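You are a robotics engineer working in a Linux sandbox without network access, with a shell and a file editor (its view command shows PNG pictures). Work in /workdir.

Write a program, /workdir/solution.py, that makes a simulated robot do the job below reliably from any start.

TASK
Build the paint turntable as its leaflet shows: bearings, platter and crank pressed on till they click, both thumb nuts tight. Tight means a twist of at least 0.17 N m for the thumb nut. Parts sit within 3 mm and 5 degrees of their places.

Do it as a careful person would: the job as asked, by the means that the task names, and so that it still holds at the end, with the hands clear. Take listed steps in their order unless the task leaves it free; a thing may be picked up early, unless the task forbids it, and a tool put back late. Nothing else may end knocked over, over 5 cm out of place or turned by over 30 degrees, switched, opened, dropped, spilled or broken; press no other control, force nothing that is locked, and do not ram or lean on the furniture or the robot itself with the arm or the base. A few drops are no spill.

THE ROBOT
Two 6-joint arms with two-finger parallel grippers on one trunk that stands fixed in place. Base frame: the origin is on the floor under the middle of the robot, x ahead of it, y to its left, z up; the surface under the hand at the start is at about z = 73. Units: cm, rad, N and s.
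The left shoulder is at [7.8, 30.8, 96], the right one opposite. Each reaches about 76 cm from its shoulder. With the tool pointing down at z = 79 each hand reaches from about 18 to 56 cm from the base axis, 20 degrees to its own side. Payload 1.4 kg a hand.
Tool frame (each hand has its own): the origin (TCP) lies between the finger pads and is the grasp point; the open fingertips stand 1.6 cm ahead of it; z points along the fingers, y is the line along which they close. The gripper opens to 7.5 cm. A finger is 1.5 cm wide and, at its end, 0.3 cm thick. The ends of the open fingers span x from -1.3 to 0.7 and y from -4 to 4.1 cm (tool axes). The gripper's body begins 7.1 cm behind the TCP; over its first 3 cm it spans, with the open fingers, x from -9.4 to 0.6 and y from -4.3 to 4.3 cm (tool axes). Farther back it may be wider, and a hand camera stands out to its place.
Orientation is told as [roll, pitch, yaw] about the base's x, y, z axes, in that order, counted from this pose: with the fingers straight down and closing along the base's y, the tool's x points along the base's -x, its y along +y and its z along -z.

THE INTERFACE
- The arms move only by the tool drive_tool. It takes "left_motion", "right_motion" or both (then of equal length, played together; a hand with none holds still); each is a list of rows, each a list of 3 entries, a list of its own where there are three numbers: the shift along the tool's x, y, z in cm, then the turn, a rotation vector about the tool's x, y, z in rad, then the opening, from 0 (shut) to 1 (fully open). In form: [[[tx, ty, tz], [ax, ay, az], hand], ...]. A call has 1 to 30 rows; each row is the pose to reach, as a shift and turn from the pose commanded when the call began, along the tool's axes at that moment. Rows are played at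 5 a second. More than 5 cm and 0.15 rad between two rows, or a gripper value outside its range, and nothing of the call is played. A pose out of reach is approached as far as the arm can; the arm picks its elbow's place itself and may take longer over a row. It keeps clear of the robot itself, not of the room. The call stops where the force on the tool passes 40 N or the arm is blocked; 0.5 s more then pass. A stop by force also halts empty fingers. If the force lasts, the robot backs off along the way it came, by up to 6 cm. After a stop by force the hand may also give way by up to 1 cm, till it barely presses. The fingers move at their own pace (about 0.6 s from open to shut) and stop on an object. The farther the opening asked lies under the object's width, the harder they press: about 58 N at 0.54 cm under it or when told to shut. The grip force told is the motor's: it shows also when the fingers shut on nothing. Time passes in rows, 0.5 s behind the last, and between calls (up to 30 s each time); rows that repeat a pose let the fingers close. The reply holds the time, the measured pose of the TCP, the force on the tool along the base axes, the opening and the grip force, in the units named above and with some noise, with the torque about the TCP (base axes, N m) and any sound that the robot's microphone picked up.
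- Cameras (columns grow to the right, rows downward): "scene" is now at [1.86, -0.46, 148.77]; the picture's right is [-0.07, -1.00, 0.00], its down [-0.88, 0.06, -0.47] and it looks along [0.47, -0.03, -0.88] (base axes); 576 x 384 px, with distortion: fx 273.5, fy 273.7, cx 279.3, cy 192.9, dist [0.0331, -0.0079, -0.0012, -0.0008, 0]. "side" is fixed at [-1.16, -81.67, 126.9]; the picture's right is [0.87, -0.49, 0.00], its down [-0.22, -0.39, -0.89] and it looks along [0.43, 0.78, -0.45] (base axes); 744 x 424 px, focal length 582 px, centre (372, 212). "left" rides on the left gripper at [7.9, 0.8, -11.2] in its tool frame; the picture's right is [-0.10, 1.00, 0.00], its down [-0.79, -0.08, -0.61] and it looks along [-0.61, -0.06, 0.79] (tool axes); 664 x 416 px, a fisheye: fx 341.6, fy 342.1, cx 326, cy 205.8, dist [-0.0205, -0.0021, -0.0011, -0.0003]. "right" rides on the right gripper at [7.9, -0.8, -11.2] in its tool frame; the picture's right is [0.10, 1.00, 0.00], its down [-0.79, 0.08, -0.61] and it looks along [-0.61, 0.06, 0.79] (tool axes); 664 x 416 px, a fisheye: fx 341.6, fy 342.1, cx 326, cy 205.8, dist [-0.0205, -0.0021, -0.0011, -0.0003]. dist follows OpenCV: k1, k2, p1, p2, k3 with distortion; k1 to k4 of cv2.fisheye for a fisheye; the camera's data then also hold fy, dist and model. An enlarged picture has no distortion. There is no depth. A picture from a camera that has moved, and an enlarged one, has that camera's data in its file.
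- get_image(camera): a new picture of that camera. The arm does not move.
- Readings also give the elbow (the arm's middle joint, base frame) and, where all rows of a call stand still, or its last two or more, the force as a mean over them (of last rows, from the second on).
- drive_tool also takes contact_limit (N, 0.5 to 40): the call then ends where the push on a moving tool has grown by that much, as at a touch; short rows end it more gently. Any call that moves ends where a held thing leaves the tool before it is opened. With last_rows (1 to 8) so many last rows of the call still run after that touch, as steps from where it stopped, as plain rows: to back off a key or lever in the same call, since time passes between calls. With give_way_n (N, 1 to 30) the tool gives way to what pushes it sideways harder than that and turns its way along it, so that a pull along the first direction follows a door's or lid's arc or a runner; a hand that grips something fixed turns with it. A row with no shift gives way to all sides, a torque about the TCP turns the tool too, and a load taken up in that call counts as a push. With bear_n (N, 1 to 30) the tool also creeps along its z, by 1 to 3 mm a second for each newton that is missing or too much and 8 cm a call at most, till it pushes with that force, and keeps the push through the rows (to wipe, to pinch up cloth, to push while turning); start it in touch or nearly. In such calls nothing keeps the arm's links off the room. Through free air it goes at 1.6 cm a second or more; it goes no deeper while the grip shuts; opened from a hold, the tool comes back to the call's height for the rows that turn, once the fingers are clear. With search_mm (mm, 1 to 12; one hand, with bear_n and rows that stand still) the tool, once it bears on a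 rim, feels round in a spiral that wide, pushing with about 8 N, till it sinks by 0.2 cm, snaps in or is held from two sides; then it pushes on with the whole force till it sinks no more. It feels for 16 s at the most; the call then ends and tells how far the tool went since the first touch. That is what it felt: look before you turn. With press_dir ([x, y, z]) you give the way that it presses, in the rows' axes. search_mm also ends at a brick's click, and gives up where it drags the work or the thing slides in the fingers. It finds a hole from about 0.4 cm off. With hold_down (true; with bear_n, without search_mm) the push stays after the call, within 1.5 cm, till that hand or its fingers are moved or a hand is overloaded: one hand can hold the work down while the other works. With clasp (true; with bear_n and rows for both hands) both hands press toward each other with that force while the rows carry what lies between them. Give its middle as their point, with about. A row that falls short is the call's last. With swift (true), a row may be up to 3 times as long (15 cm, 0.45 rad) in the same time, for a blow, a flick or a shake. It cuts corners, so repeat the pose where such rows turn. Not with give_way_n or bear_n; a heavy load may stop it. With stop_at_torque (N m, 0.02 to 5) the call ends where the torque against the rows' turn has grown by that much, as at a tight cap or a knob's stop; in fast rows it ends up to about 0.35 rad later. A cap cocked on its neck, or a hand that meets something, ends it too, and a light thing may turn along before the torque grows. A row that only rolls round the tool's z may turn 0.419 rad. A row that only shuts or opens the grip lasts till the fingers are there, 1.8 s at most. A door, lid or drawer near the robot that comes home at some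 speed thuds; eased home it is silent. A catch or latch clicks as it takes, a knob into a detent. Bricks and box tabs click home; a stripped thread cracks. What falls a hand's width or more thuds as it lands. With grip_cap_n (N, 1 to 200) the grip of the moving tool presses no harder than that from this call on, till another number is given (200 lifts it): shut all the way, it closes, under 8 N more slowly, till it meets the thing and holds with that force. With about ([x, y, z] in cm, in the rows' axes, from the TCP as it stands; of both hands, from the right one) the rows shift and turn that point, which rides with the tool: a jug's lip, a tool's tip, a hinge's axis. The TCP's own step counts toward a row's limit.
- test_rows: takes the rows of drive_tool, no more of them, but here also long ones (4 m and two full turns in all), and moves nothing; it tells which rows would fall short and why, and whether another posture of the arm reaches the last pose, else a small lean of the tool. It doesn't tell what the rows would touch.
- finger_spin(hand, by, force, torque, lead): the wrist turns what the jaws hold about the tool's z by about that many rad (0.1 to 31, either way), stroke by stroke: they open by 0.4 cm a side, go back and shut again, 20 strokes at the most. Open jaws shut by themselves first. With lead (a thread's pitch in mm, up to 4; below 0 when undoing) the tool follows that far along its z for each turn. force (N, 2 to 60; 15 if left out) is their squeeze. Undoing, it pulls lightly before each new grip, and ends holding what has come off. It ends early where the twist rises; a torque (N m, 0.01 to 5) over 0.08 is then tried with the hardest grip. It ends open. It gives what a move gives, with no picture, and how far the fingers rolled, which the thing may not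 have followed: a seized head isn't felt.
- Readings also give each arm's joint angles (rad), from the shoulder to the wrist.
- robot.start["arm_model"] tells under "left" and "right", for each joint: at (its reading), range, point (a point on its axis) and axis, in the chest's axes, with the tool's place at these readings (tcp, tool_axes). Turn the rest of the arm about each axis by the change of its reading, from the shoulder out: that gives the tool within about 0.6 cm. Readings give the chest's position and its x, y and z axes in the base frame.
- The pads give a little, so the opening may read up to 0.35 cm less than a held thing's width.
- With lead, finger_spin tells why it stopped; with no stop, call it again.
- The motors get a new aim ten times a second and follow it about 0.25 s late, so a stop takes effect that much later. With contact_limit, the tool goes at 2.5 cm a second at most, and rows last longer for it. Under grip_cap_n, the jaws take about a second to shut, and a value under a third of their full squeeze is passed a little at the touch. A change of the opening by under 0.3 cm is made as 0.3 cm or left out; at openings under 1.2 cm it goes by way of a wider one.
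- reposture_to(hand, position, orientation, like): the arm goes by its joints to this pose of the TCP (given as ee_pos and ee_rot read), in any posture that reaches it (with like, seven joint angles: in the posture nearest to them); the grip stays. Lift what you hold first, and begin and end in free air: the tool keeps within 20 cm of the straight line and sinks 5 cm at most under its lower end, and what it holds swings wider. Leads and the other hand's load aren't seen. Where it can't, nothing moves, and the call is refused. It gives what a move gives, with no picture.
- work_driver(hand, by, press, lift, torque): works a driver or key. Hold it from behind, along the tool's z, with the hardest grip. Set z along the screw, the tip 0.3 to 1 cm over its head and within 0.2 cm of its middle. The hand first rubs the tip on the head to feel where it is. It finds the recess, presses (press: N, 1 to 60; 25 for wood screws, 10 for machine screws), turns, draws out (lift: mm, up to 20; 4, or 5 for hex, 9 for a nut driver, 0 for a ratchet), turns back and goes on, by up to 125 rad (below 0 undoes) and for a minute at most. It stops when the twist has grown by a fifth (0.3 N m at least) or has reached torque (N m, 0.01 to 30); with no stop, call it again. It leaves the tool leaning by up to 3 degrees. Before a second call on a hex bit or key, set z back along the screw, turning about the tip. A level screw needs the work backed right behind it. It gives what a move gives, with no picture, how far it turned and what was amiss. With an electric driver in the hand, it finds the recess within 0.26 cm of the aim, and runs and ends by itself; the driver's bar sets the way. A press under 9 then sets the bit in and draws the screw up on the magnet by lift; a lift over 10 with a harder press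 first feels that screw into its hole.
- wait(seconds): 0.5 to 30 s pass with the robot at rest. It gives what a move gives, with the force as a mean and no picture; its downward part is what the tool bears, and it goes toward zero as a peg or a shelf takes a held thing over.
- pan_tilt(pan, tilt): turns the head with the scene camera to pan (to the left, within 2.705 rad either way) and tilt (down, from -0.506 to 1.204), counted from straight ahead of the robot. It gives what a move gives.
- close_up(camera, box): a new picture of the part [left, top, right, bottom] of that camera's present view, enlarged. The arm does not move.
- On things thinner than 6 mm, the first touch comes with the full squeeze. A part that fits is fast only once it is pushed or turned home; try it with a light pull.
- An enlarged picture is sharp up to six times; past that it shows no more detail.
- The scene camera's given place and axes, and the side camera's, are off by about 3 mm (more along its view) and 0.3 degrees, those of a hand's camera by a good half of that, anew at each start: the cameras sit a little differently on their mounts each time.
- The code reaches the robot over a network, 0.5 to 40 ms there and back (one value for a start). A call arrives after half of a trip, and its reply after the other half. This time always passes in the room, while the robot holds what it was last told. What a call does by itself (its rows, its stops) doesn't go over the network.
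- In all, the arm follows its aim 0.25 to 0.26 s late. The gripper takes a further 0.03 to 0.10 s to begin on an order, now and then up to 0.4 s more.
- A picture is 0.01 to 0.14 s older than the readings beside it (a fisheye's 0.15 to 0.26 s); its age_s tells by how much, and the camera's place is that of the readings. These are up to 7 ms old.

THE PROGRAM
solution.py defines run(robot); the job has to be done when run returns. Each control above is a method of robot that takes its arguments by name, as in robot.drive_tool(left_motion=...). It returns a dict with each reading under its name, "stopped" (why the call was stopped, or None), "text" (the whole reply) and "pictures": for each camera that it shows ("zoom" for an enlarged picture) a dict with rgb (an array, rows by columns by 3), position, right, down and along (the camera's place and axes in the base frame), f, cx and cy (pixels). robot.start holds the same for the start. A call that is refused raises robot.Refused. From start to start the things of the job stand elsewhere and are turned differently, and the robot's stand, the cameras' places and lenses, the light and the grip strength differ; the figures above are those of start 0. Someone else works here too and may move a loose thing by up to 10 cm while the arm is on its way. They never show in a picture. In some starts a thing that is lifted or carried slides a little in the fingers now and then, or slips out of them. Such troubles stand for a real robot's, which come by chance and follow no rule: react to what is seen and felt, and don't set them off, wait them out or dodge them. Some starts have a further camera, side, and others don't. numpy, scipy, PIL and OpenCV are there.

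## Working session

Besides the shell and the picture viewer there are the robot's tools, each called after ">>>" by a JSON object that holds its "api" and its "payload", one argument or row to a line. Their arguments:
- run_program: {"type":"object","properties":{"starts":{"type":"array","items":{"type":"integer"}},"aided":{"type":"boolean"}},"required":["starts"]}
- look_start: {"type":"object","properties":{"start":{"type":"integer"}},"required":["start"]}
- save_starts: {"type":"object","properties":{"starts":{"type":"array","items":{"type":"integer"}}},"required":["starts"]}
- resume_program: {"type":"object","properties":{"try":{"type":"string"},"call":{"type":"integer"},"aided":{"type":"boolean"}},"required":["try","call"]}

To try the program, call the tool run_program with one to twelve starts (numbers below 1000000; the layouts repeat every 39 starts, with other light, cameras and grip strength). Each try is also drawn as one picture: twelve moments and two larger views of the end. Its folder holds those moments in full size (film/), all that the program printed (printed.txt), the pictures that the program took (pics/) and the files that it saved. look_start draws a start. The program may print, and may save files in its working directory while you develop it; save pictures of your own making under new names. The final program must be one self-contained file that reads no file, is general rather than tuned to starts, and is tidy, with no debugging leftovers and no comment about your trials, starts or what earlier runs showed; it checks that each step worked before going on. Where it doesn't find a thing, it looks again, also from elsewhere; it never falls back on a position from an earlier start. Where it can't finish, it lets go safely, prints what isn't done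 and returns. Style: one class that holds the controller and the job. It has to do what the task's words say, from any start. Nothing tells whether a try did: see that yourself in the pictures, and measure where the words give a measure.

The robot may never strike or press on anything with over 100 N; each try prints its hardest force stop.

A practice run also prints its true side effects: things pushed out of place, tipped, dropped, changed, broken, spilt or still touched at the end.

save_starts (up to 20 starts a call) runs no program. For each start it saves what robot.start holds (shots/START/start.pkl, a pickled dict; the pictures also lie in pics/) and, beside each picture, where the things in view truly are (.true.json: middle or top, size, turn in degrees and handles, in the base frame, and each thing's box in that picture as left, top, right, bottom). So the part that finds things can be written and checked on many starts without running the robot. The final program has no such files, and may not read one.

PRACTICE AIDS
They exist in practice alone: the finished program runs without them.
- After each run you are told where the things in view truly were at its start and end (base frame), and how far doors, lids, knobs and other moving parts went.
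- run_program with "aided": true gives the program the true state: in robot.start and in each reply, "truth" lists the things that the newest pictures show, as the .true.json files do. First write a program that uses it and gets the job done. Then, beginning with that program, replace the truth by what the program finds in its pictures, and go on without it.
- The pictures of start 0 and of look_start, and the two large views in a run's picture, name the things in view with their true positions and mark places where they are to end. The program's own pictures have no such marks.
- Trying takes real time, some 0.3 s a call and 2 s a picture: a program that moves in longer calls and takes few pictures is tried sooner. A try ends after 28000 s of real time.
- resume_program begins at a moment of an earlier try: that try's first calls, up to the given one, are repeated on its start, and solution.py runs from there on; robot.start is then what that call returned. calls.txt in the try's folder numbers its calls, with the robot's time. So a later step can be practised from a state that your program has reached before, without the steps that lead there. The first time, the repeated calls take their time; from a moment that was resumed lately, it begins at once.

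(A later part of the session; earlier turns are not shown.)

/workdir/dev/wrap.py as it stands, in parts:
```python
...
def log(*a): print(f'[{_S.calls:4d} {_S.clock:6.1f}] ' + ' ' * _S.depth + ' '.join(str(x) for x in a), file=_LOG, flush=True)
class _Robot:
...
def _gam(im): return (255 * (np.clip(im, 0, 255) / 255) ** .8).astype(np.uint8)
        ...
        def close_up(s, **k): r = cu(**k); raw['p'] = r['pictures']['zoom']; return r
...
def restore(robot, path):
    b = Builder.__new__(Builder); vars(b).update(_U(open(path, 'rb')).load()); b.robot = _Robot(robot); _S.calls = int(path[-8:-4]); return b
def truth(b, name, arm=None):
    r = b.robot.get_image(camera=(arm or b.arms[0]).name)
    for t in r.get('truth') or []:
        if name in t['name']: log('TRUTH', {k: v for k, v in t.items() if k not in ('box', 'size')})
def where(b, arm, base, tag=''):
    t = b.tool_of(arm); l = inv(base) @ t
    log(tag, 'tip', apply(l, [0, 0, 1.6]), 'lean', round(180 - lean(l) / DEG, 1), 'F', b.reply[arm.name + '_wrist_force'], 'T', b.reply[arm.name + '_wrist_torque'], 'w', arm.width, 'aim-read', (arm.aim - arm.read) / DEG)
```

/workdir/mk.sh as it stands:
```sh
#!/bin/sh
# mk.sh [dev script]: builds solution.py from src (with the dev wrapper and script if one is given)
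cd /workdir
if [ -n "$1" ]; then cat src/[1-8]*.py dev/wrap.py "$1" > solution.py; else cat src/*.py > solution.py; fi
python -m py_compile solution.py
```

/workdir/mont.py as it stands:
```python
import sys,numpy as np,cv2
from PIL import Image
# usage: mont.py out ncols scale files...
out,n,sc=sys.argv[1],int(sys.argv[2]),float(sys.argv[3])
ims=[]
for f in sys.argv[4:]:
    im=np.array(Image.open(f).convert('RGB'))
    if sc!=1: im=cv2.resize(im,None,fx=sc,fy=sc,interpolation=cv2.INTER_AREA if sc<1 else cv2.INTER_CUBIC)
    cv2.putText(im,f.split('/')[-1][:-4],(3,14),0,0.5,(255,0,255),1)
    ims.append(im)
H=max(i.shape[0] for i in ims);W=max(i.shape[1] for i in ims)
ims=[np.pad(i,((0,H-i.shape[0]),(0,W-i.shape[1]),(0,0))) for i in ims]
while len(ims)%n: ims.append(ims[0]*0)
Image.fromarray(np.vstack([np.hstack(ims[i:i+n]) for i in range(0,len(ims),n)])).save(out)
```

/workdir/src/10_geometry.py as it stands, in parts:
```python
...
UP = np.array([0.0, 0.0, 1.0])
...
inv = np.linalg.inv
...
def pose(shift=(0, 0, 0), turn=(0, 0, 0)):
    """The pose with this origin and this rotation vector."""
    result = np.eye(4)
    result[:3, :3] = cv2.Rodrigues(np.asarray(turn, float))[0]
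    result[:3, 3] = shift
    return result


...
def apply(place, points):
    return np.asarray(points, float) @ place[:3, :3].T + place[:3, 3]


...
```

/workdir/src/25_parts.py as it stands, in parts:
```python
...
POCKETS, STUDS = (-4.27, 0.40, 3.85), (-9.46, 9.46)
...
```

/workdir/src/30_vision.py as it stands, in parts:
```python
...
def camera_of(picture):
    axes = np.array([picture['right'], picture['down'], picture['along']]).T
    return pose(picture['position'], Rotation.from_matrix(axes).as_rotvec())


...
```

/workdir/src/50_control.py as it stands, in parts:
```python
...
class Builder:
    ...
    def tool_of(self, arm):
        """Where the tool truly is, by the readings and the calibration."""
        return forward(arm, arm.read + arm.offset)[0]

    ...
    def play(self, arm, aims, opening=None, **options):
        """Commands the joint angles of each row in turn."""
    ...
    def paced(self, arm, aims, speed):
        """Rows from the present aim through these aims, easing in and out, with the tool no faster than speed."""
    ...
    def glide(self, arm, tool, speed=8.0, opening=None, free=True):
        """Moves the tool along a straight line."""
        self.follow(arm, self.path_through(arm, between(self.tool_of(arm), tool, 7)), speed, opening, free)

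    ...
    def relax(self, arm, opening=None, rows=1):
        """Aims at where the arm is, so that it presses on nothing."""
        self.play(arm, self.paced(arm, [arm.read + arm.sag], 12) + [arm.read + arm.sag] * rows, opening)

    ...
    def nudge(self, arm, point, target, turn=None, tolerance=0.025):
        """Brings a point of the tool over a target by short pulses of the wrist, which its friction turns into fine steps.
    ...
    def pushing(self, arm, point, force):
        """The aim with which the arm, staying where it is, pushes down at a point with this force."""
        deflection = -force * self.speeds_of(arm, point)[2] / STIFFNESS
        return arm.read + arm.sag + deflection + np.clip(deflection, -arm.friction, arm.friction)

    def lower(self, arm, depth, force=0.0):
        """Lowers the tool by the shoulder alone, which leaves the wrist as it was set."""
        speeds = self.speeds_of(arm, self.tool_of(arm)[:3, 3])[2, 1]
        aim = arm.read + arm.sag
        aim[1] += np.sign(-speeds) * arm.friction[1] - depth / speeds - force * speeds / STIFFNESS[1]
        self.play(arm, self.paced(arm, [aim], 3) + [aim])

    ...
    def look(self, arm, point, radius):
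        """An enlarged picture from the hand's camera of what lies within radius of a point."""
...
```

>>> {"api": "resume_program", "payload": {
  "try": "runs/020_start12",
  "call": 49,
  "aided": true
}}

```text
start 12: the program ran to its end; ended at 77 s after 19 calls; force stops 0; side effects: none; picture: runs/021_start12/film.png
truly, at the start (base frame, cm): turntable base middle [36.6, -10.3, 75.8], turned -84.0 degrees; blue gear middle [52.0, -9.0, 76.0], turned -90.0 degrees; yellow gear middle [47.4, -27.5, 74.7], turned -9.0 degrees; green gear middle [37.5, -27.9, 75.3], turned 158.0 degrees; spacer sleeve middle [51.9, 18.3, 74.0], turned 34.0 degrees; spacer sleeve middle [59.4, 4.9, 74.0], turned -28.0 degrees; clear cover middle [26.9, -8.5, 74.6], turned -89.0 degrees; ball bearing middle [33.9, 11.6, 73.4], turned 151.0 degrees; ball bearing middle [21.7, 7.3, 73.4], turned -113.0 degrees; ball bearing middle [21.2, -2.5, 73.4], turned -124.0 degrees; thumb nut middle [28.0, 10.8, 73.7], turned 15.0 degrees; thumb nut middle [43.5, -17.4, 73.7], turned 87.0 degrees; white platter middle [46.8, 10.8, 74.0], turned 134.0 degrees; red crank middle [46.1, 2.3, 73.9], turned -174.0 degrees; blue pipe middle [31.5, -38.5, 78.1], turned 90.0 degrees; white pipe middle [36.5, -38.5, 78.1], turned 90.0 degrees
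truly, at the end (base frame, cm): turntable base middle [36.6, -10.3, 75.8], turned -84.0 degrees; blue gear middle [52.0, -9.0, 76.0], turned -90.0 degrees; yellow gear middle [47.4, -27.5, 74.7], turned -9.0 degrees; green gear middle [37.5, -27.9, 75.3], turned 158.0 degrees; spacer sleeve middle [51.9, 18.3, 74.0], turned 34.0 degrees; spacer sleeve middle [59.4, 4.9, 74.0], turned -28.0 degrees; clear cover middle [26.9, -8.5, 74.6], turned -89.0 degrees; ball bearing middle [33.9, 11.6, 73.4], turned 151.0 degrees; ball bearing middle [21.7, 7.3, 73.4], turned -113.0 degrees; ball bearing middle [36.2, -6.0, 74.6], turned -158.0 degrees; thumb nut middle [28.0, 10.8, 73.7], turned 15.0 degrees; thumb nut middle [43.5, -17.4, 73.7], turned 87.0 degrees; white platter middle [46.8, 10.8, 74.0], turned 134.0 degrees; red crank middle [46.1, 2.3, 73.9], turned -174.0 degrees; white pipe middle [36.5, -38.5, 78.1], turned 90.0 degrees; red pipe middle [41.5, -38.5, 78.1], turned 90.0 degrees
```

```bash
cd /workdir && cut -c1-260 $(ls -d runs/* | tail -1)/log.txt
```

```text
[  50    0.0]   > get_image None taken
[  50    0.0] TRUTH {'name': 'ball bearing', 'centre': [33.9, 11.6, 73.4], 'yaw': 151.0, 'tilt': 0, 'foot_top_z': [73.0, 73.8]}
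[  50    0.0] TRUTH {'name': 'ball bearing', 'centre': [21.7, 7.3, 73.4], 'yaw': -113.0, 'tilt': 0, 'foot_top_z': [73.0, 73.8]}
[  50    0.0] TRUTH {'name': 'ball bearing', 'centre': [36.3, -6.0, 74.9], 'yaw': -157.0, 'tilt': 1, 'foot_top_z': [74.4, 75.3]}
[  50    0.0]  tip [-4.25  0.04  0.33] lean 16.1 F [-5.4, -2.1, 3.5] T [-0.01, -0.07, 0.0] w 2.49 aim-read [-0.08  1.42 -0.24  0.13 -0.02 -0.12]
[  50    0.0] let_go(right)
[  51   59.0]  relax(right)  tcp [36.19 -5.98 76.17] w 2.49 F [2.2, 0.9, 0.5]
[  52   60.1]  relax(right, 3.49, 2)  tcp [36.15 -5.98 76.18] w 3.47 F [-0.8, 0.1, -0.5]
[  52   60.1]  tip [-4.28  0.1   0.42] lean 16.0 F [-0.8, 0.1, -0.5] T [-0.03, 0.03, 0.0] w 3.47 aim-read [-0.08 -0.17 -0.34  0.11 -0.08 -0.1 ]
[  53   60.1]   > get_image None taken
[  53   60.1] TRUTH {'name': 'ball bearing', 'centre': [33.9, 11.6, 73.4], 'yaw': 151.0, 'tilt': 0, 'foot_top_z': [73.0, 73.8]}
[  53   60.1] TRUTH {'name': 'ball bearing', 'centre': [21.7, 7.3, 73.4], 'yaw': -113.0, 'tilt': 0, 'foot_top_z': [73.0, 73.8]}
[  53   60.1] TRUTH {'name': 'ball bearing', 'centre': [36.2, -6.0, 74.6], 'yaw': -158.0, 'tilt': 0, 'foot_top_z': [74.2, 75.0]}
[  54   61.3] glide(right, [36.15 -5.98 77.68], 10.00)  tcp [36.25 -5.97 77.81] w 3.47 F [-0.9, 0.2, -3.3] err(mm) [0.93 0.17 1.31] deg [-0.25 -0.17 -0.11]
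[  54   61.3]  tip [-4.29  0.2   2.05] lean 15.8 F [-0.9, 0.2, -3.3] T [0.05, -0.03, 0.0] w 3.47 aim-read [-0.03 -1.17 -1.24  1.   -0.11 -0.  ]
[  55   61.3] fit pic55 score 0.45 n 336 d(mm) [-0.4   0.57  0.6 ] (deg) [0.17 0.47 0.08] at [36.15 -9.97 74.28] lean 0.5
[  55   61.3] fit pic55 score 0.62 n 290 d(mm) [-1.57 -0.86  0.53] (deg) [-0.64  2.4   0.23] at [35.59 -5.74 74.35] lean 3.4
[  55   61.3] bearing [-4.26 -0.14  0.03] 3.4786505160808945
[  56   62.5] relax(right, 1.70, 2)  tcp [36.22 -6.01 77.77] w 1.68 F [1.4, 1.4, -0.3]
[  57   64.3] glide(right, [35.65 -5.68 76.95], 3)  tcp [35.78 -5.83 76.98] w 1.68 F [1.4, -0.5, 1.9] err(mm) [ 1.32 -1.49  0.24] deg [-0.15 -0.04  0.17]
[  57   64.3]  tip [-4.45 -0.29  1.12] lean 15.6 F [1.4, -0.5, 1.9] T [-0.05, 0.03, 0.06] w 1.68 aim-read [ 0.56  1.    0.73 -0.73 -0.08  0.67]
[  58   65.8] 5 tip [-4.16 -0.03  0.5 ] lean 14.5 F [-3.0, -1.0, 6.0] T [-0.02, 0.0, -0.01] w 1.68 aim-read [ 0.06  1.71  0.52 -0.94  1.81 -0.03]
[  59   67.5] 10 tip [-3.99  0.13  0.3 ] lean 14.0 F [0.7, 0.5, 12.0] T [-0.12, 0.04, 0.02] w 1.68 aim-read [ 0.06  3.27  1.79 -3.25  4.28 -0.1 ]
[  60   69.0] 15 tip [-3.93  0.12  0.17] lean 14.0 F [0.9, -0.2, 17.1] T [-0.18, 0.08, 0.03] w 1.68 aim-read [ 0.    4.51  2.35 -4.92  6.65 -0.1 ]
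[  61   70.4] 20 tip [-3.9   0.11  0.07] lean 13.9 F [0.5, 0.8, 22.4] T [-0.21, 0.11, 0.03] w 1.68 aim-read [-0.09  5.84  2.83 -6.33  8.58 -0.08]
[  62   71.7] 25 tip [-3.85 -0.   -0.08] lean 13.9 F [0.3, 2.1, 27.7] T [-0.27, 0.11, 0.01] w 1.68 aim-read [-0.09  7.01  3.31 -7.83 10.56 -0.03]
[  63   73.0] 30 tip [-3.81 -0.18 -0.28] lean 14.1 F [2.2, 0.7, 29.8] T [-0.23, 0.12, 0.04] w 1.68 aim-read [-0.12  8.14  3.79 -9.43 12.56 -0.08]
[  64   74.8] relax(right)  tcp [36.09 -6.05 76.45] w 1.68 F [0.1, -0.7, 4.5]
[  64   74.8]  tip [-4.18  0.02  0.59] lean 14.6 F [0.1, -0.7, 4.5] T [-0.08, -0.07, 0.04] w 1.68 aim-read [-0.03  0.73  0.12 -0.66  0.9   0.02]
[  65   76.1] glide(right, [36.09 -6.05 77.95], 10.00)  tcp [36.29 -5.97 78.09] w 1.68 F [-0.3, 0.4, -2.3] err(mm) [2.04 0.78 1.4 ] deg [-0.29 -0.    0.  ]
[  66   77.2] relax(right, 4, 2)  tcp [36.28 -6.   78.04] w 3.98 F [0.7, 0.5, -1.1]
[  67   77.2]   > get_image None taken
[  67   77.2] TRUTH {'name': 'ball bearing', 'centre': [33.9, 11.6, 73.4], 'yaw': 151.0, 'tilt': 0, 'foot_top_z': [73.0, 73.8]}
[  67   77.2] TRUTH {'name': 'ball bearing', 'centre': [21.7, 7.3, 73.4], 'yaw': -113.0, 'tilt': 0, 'foot_top_z': [73.0, 73.8]}
[  67   77.2] TRUTH {'name': 'ball bearing', 'centre': [36.2, -6.0, 74.6], 'yaw': -158.0, 'tilt': 0, 'foot_top_z': [74.2, 75.0]}
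[  68   77.2] fit pic68 score 0.52 n 339 d(mm) [-0.56  0.36  0.32] (deg) [ 0.08 -0.18  0.03] at [36.18 -9.91 74.31] lean 0.4
[  68   77.2] fit pic68 score 0.80 n 155 d(mm) [-0.01 -0.57  1.76] (deg) [ 0.07 -0.05  0.01] at [35.7  -5.67 74.11] lean 0.4
[  68   77.2] bearing [-4.27 -0.06 -0.22] 0.08609710069641234
[  68   77.2] CHECKPOINT 68
```

```bash
cd /workdir && python mont.py pics/m.png 2 1 runs/021_start12/v0{55,68}.jpg; ls runs/021_start12 runs/021_start12/film runs/021_start12/pics | head -60; cat runs/021_start12/printed.txt; tail -22 runs/021_start12/calls.txt
```

```text
runs/021_start12:
calls.txt
ck0068.pkl
film
film.png
log.txt
pics
printed.txt
solution.py
v055.jpg
v055.pkl
v068.jpg
v068.pkl

runs/021_start12/film:
00_0s.png
01_7s.png
02_17s.png
03_29s.png
04_35s.png
05_41s.png
06_47s.png
07_52s.png
08_58s.png
09_70s.png
10_76s.png
11_77s.png

runs/021_start12/pics:
059_zoom.json
059_zoom.png
060_right.json
060_right.png
063_right.json
063_right.png
065_zoom.json
065_zoom.png
080_right.json
080_right.png
081_zoom.json
081_zoom.png
47 56.2 s close_up
48 58.0 s drive_tool
49 58.0 s close_up
50 58.0 s get_image
51 59.0 s drive_tool
52 60.1 s drive_tool
53 60.1 s get_image
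54 61.3 s drive_tool
55 61.3 s close_up
56 62.5 s drive_tool
57 64.3 s drive_tool
58 65.8 s drive_tool
59 67.5 s drive_tool
60 69.0 s drive_tool
61 70.4 s drive_tool
62 71.7 s drive_tool
63 73.0 s drive_tool
64 74.8 s drive_tool
65 76.1 s drive_tool
66 77.2 s drive_tool
67 77.2 s get_image
68 77.3 s close_up
```

View /workdir/runs/021_start12/film.png

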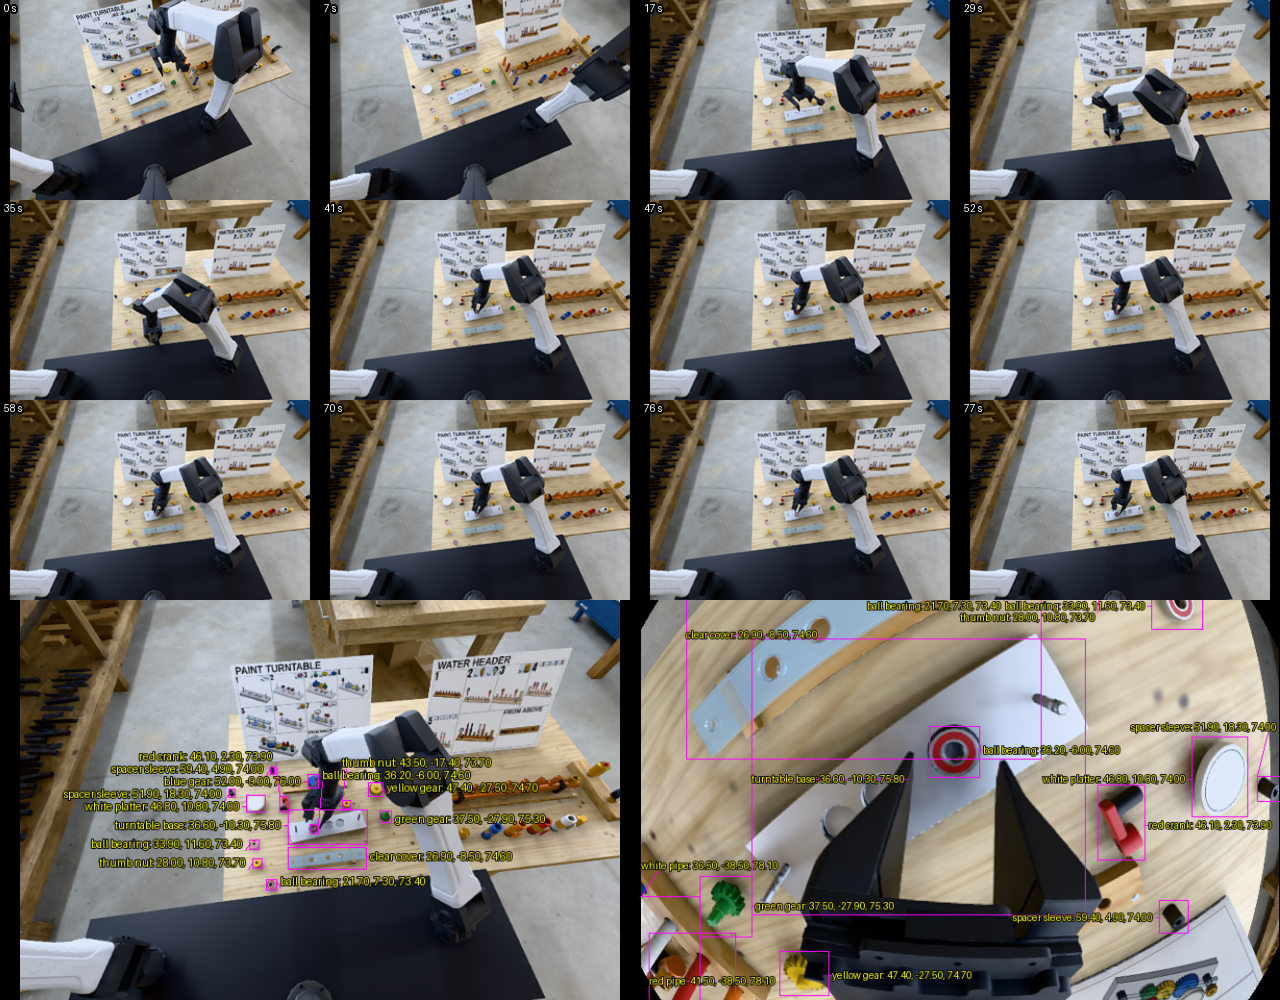

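```bash
cd /workdir && ls pics; python - <<'EOF'
import cv2
a=cv2.imread('runs/021_start12/pics/081_zoom.png'); print(a.shape)
cv2.imwrite('pics/m.png',cv2.resize(a[220:480,200:480],None,fx=3,fy=3,interpolation=cv2.INTER_CUBIC))
EOF
ls runs/001_start0/pics runs/004_start0/pics | head -60
```

```text
m.png
m2.png
m3.png
s1.png
s2.png
(664, 664, 3)
runs/001_start0/pics:
000_left.json
000_left.png
000_right.json
000_right.png
000_scene.json
000_scene.png
000_side.json
000_side.png
001_zoom.json
001_zoom.png
002_zoom.json
002_zoom.png
003_zoom.json
003_zoom.png
004_zoom.json
004_zoom.png
005_zoom.json
005_zoom.png
006_zoom.json
006_zoom.png
007_zoom.json
007_zoom.png
008_zoom.json
008_zoom.png

runs/004_start0/pics:
000_left.json
000_left.png
000_right.json
000_right.png
000_scene.json
000_scene.png
000_side.json
000_side.png
004_right.json
004_right.png
005_zoom.json
005_zoom.png
006_zoom.json
006_zoom.png
057_right.json
057_right.png
059_right.json
059_right.png
060_zoom.json
060_zoom.png
062_zoom.json
062_zoom.png
```

View /workdir/pics/m.png

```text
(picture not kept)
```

```bash
cd /workdir && python mont.py pics/m.png 2 1.2 runs/001_start0/pics/00{1,2,3,4}_zoom.png
```

```text
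(no output)
```

View /workdir/pics/m.png

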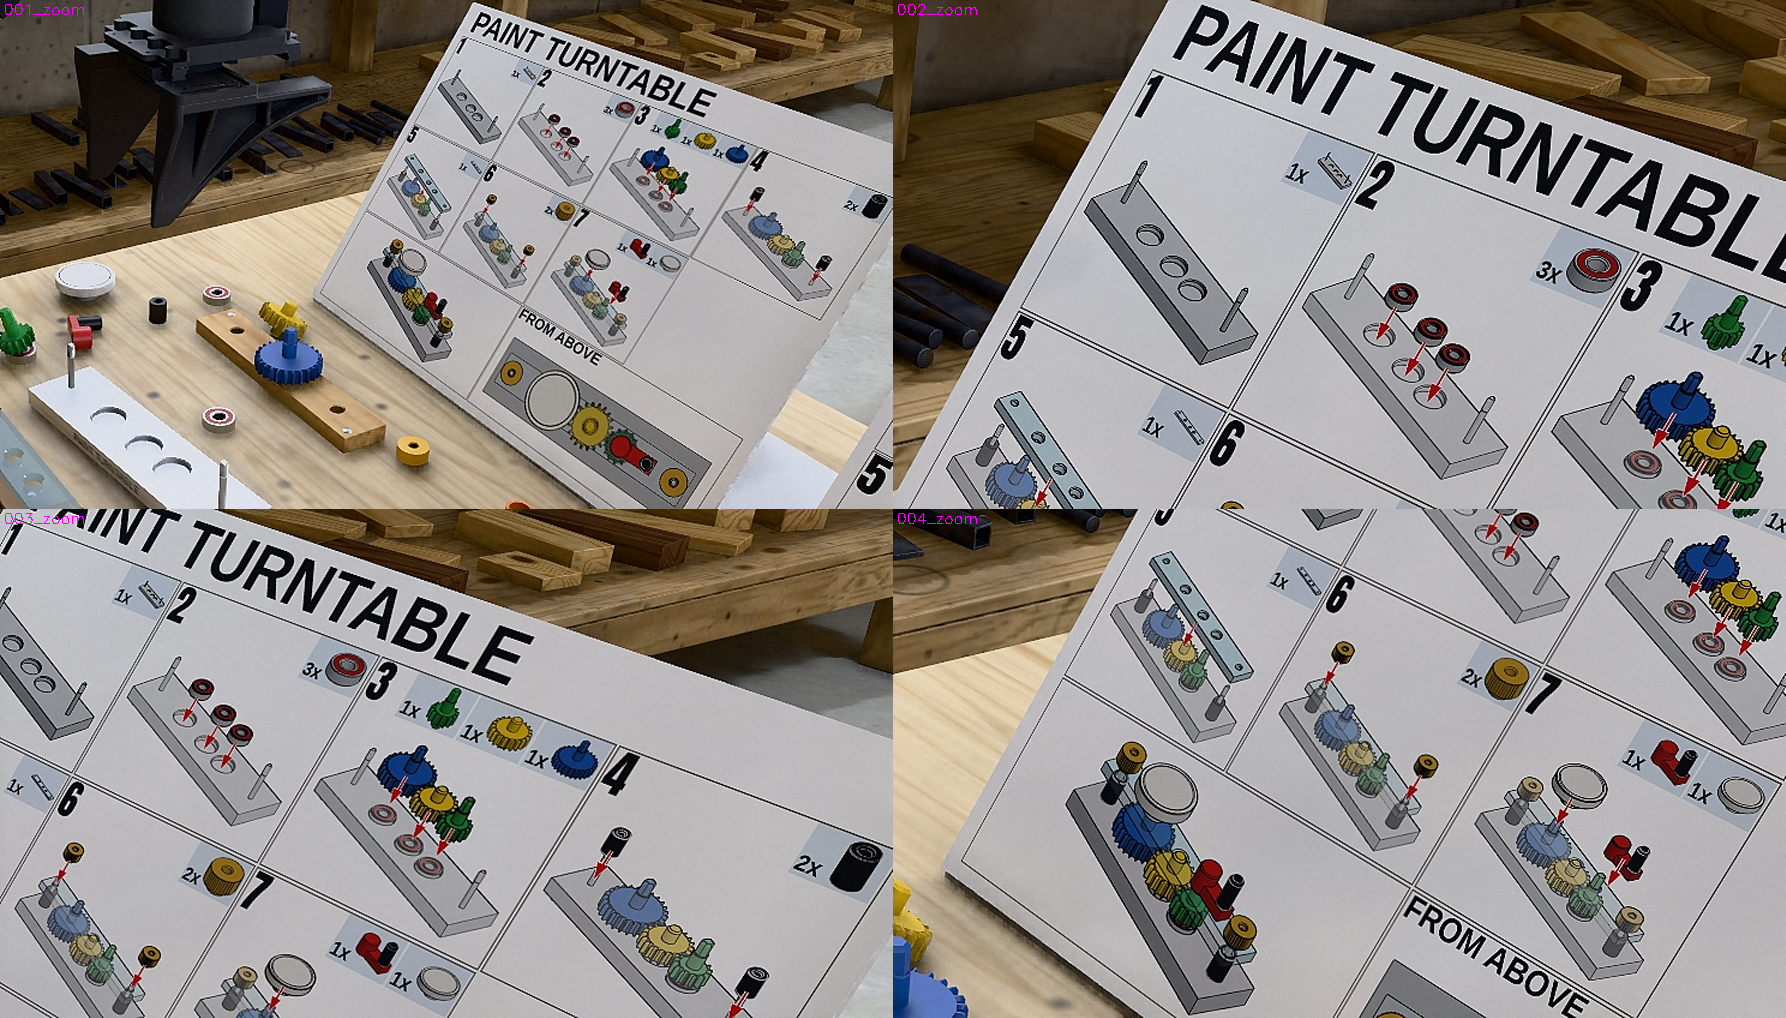

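```bash
cd /workdir && cat >> dev/wrap.py <<'EOF'
def side(b, point, r=4.0, cam='side'):
    p = b.lenses[cam]; c = apply(inv(camera_of(p)), point); u = np.array([p['cx'], p['cy']]) + p['f'] * c[:2] / c[2]; h = r * p['f'] / c[2]
    z = b.robot.close_up(camera=cam, box=[int(u[0] - 1.5 * h), int(u[1] - h), int(u[0] + 1.5 * h), int(u[1] + h)])['pictures']['zoom']
    cv2.imwrite(f's{_S.calls:03d}.jpg', _gam(z['rgb'])[..., ::-1])
EOF
cat > dev/x3.py <<'EOF'
def run(robot):
    b = restore(robot, '/workdir/runs/021_start12/ck0068.pkl'); arm = b.arms[0]
    base = b.base.place.copy(); base[:3, 3] = [36.18, -9.91, 74.31]
    tool = b.tool_of(arm); tip = np.array([-0.55, 0, 1.6])
    top = apply(base, [POCKETS[0], 0, 0.6])
    b.relax(arm, 1.7, 2)
    b.glide(arm, pose(top + 0.4 * UP - apply(tool, tip)) @ tool, 3); where(b, arm, base)
    b.nudge(arm, tip, top, tolerance=0.05); b.lower(arm, (apply(b.tool_of(arm), tip) - top)[2], 3); where(b, arm, base)
    b.look(arm, top, 3); side(b, top)
    for force in (10, 20, 28, 35):
        aim = b.pushing(arm, apply(b.tool_of(arm), tip), force)
        b.play(arm, b.paced(arm, [aim], 5) + [aim, aim]); where(b, arm, base, force)
        if force > 25: log(b.reply['text'], list(b.reply))
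    b.look(arm, top, 3); side(b, top); truth(b, 'bearing')
    b.relax(arm); where(b, arm, base)
EOF
./mk.sh dev/x3.py
```

```text
(no output)
```

>>> {"api": "resume_program", "payload": {
  "try": "runs/021_start12",
  "call": 68,
  "aided": true
}}

```text
start 12: the program ran to its end; ended at 97 s after 19 calls; force stops 0; side effects: tt bearing2 is still touched; picture: runs/022_start12/film.png
truly, at the start (base frame, cm): turntable base middle [36.6, -10.3, 75.8], turned -84.0 degrees; blue gear middle [52.0, -9.0, 76.0], turned -90.0 degrees; yellow gear middle [47.4, -27.5, 74.7], turned -9.0 degrees; green gear middle [37.5, -27.9, 75.3], turned 158.0 degrees; spacer sleeve middle [51.9, 18.3, 74.0], turned 34.0 degrees; spacer sleeve middle [59.4, 4.9, 74.0], turned -28.0 degrees; clear cover middle [26.9, -8.5, 74.6], turned -89.0 degrees; ball bearing middle [33.9, 11.6, 73.4], turned 151.0 degrees; ball bearing middle [21.7, 7.3, 73.4], turned -113.0 degrees; ball bearing middle [21.2, -2.5, 73.4], turned -124.0 degrees; thumb nut middle [28.0, 10.8, 73.7], turned 15.0 degrees; thumb nut middle [43.5, -17.4, 73.7], turned 87.0 degrees; white platter middle [46.8, 10.8, 74.0], turned 134.0 degrees; red crank middle [46.1, 2.3, 73.9], turned -174.0 degrees; blue pipe middle [31.5, -38.5, 78.1], turned 90.0 degrees; white pipe middle [36.5, -38.5, 78.1], turned 90.0 degrees
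truly, at the end (base frame, cm): turntable base middle [36.6, -10.3, 75.8], turned -84.0 degrees; blue gear middle [52.0, -9.0, 76.0], turned -90.0 degrees; yellow gear middle [47.4, -27.5, 74.7], turned -9.0 degrees; green gear middle [37.5, -27.9, 75.3], turned 158.0 degrees; spacer sleeve middle [51.9, 18.3, 74.0], turned 34.0 degrees; spacer sleeve middle [59.4, 4.9, 74.0], turned -28.0 degrees; clear cover middle [26.9, -8.5, 74.6], turned -89.0 degrees; ball bearing middle [33.9, 11.6, 73.4], turned 151.0 degrees; ball bearing middle [21.7, 7.3, 73.4], turned -113.0 degrees; ball bearing middle [36.2, -6.0, 74.5], turned -158.0 degrees; thumb nut middle [28.0, 10.8, 73.7], turned 15.0 degrees; thumb nut middle [43.5, -17.4, 73.7], turned 87.0 degrees; white platter middle [46.8, 10.8, 74.0], turned 134.0 degrees; red crank middle [46.1, 2.3, 73.9], turned -174.0 degrees; white pipe middle [36.5, -38.5, 78.1], turned 90.0 degrees; blue pipe middle [31.5, -38.5, 78.1], turned 90.0 degrees
```

```bash
cd /workdir && R=$(ls -d runs/* | tail -1); cut -c1-260 $R/log.txt; python mont.py pics/m.png 2 0.8 $R/v*.jpg $R/s*.jpg
```

```text
[  69   78.4] relax(right, 1.70, 2)  tcp [36.29 -6.   78.05] w 1.68 F [1.0, 0.2, -1.4]
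[  70   80.4] glide(right, [35.66 -5.61 77.  ], 3)  tcp [35.86 -5.61 77.05] w 1.68 F [0.8, -0.4, 2.4] err(mm) [ 2.   -0.01  0.51] deg [-0.27 -0.22 -0.  ]
[  70   80.4]  tip [-4.59 -0.21  1.19] lean 14.6 F [0.8, -0.4, 2.4] T [-0.05, 0.03, 0.04] w 1.68 aim-read [ 0.37  0.98  0.9  -0.63 -0.16  0.61]
[  76   86.1] nudge(right, [-0.55  0.    1.6 ], [35.77 -5.66 74.91])  tcp [36.   -5.47 77.27] w 1.68 F [0.6, 0.3, -0.6] pulses 6 d(mm) [3.5  1.63 6.69] brk [0.84 1.48 0.9 ]
[  77   87.9] lower(right, 0.67, 3)  tcp [35.57 -5.58 76.5 ] w 1.68 F [-4.6, -1.7, 3.0]
[  77   87.9]  tip [-4.65 -0.52  0.65] lean 15.7 F [-4.6, -1.7, 3.0] T [-0.04, -0.04, 0.03] w 1.68 aim-read [-0.19  1.64 -0.37  0.36 -0.05 -0.18]
[  80   89.9] 10 tip [-4.59 -0.41  0.37] lean 15.2 F [-0.6, -0.5, 11.9] T [-0.08, 0.15, 0.06] w 1.68 aim-read [-0.11  3.14  1.88 -3.    4.5  -0.19]
[  81   91.8]   > drive_tool None heard: snap
[  81   91.8] 20 tip [-4.52 -0.41  0.09] lean 15.0 F [2.5, 0.2, 21.3] T [-0.23, 0.19, 0.0] w 1.68 aim-read [-0.03  5.65  2.77 -5.71  9.02 -0.12]
[  82   93.6] 28 tip [-4.4  -0.59 -0.19] lean 15.1 F [0.0, -0.4, 29.4] T [-0.22, 0.18, 0.01] w 1.68 aim-read [-0.05  7.58  3.62 -8.28 12.38 -0.13]
[  82   93.6] clock: 93.6
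left_ee_pos: [11.98, 56.63, 96.89]
left_ee_rot: [-0.007, -0.144, 1.36]
left_wrist_force: [0.1, 2.1, 0.4]
left_mean force: [0.45, 2.38, 0.35]
left_wrist_torque: [-0.04, 0.03, -0.05]
left_grip_width: 7.5
left_grip_force: 0.0
left_joint angles: [-1.354, 0.037, 0.0, 1.817, 1.145, 1.564, 0.003]
left_elbow: [6.6, 32.89, 122.39]
right_ee_pos: [35.7, -5.39, 75.97]
right_ee_rot: [0.052, 0.251, -0.593]
right_wrist_force: [0.0, -0.4, 29.4]
right_mean force: [0.02, -0.18, 29.36]
right_wrist_torque: [-0.22, 0.18, 0.01]
right_grip_width: 1.68
right_grip_force: 0.0
right_joint angles: [0.489, 0.833, 0.0, 1.635, 0.745, 1.325, 1.079]
right_elbow: [25.02, -19.91, 113.77]
right joints allow a turn about the tool's z of: [0.873, -3.316]
chest position: [-0.03, 0.0, 96.0]
chest axes: [[1.0, 0.0, 0.0003], [0.0, 1.0, -0.0001], [-0.0003, 0.0001, 1.0]]
head pan, tilt: [-0.12, 1.04] ['stopped', 'text', 'clock', 'left_ee_pos', 'left_ee_rot', 'left_wrist_force', 'left_mean force', 'left_wrist_torque', 'left_grip_width', 'left_grip_force', 'left_joint angles', 'left_elbow', 'right_ee_pos', 'right_ee_rot', 'right
[  83   95.3] 35 tip [-4.22 -0.81 -0.66] lean 15.3 F [2.0, 1.8, 36.1] T [-0.29, 0.26, 0.01] w 1.68 aim-read [  0.02   8.83   4.5  -10.64  15.29  -0.07]
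[  83   95.3] clock: 95.3
left_ee_pos: [11.98, 56.63, 96.89]
left_ee_rot: [-0.009, -0.144, 1.36]
left_wrist_force: [0.7, 2.1, 0.7]
left_mean force: [0.48, 2.0, 0.45]
left_wrist_torque: [-0.05, 0.03, -0.01]
left_grip_width: 7.5
left_grip_force: 0.1
left_joint angles: [-1.356, 0.037, 0.0, 1.817, 1.145, 1.564, 0.003]
left_elbow: [6.6, 32.89, 122.39]
right_ee_pos: [35.52, -5.58, 75.48]
right_ee_rot: [0.04, 0.255, -0.597]
right_wrist_force: [2.0, 1.8, 36.1]
right_mean force: [2.21, 1.0, 35.43]
right_wrist_torque: [-0.29, 0.26, 0.01]
right_grip_width: 1.68
right_grip_force: 0.1
right_joint angles: [0.487, 0.845, 0.0, 1.637, 0.744, 1.328, 1.079]
right_elbow: [25.2, -19.8, 113.51]
right joints allow a turn about the tool's z of: [0.873, -3.316]
chest position: [-0.04, 0.0, 96.0]
chest axes: [[1.0, 0.0, 0.0004], [0.0, 1.0, -0.0001], [-0.0004, 0.0001, 1.0]]
head pan, tilt: [-0.12, 1.04] ['stopped', 'text', 'clock', 'left_ee_pos', 'left_ee_rot', 'left_wrist_force', 'left_mean force', 'left_wrist_torque', 'left_grip_width', 'left_grip_force', 'left_joint angles', 'left_elbow', 'right_ee_pos', 'right_ee_rot', 'right
[  86   95.3]   > get_image None taken
[  86   95.3] TRUTH {'name': 'ball bearing', 'centre': [33.9, 11.6, 73.4], 'yaw': 151.0, 'tilt': 0, 'foot_top_z': [73.0, 73.8]}
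[  86   95.3] TRUTH {'name': 'ball bearing', 'centre': [21.7, 7.3, 73.4], 'yaw': -113.0, 'tilt': 0, 'foot_top_z': [73.0, 73.8]}
[  86   95.3] TRUTH {'name': 'ball bearing', 'centre': [36.2, -6.0, 74.5], 'yaw': -158.0, 'tilt': 0, 'foot_top_z': [74.1, 74.9]}
[  87   97.3] relax(right)  tcp [35.63 -5.58 76.36] w 1.68 F [-2.6, -1.2, 4.6]
[  87   97.3]  tip [-4.65 -0.44  0.51] lean 15.5 F [-2.6, -1.2, 4.6] T [-0.08, -0.06, 0.05] w 1.68 aim-read [-0.1   1.29  0.13 -0.6   0.7  -0.12]
```

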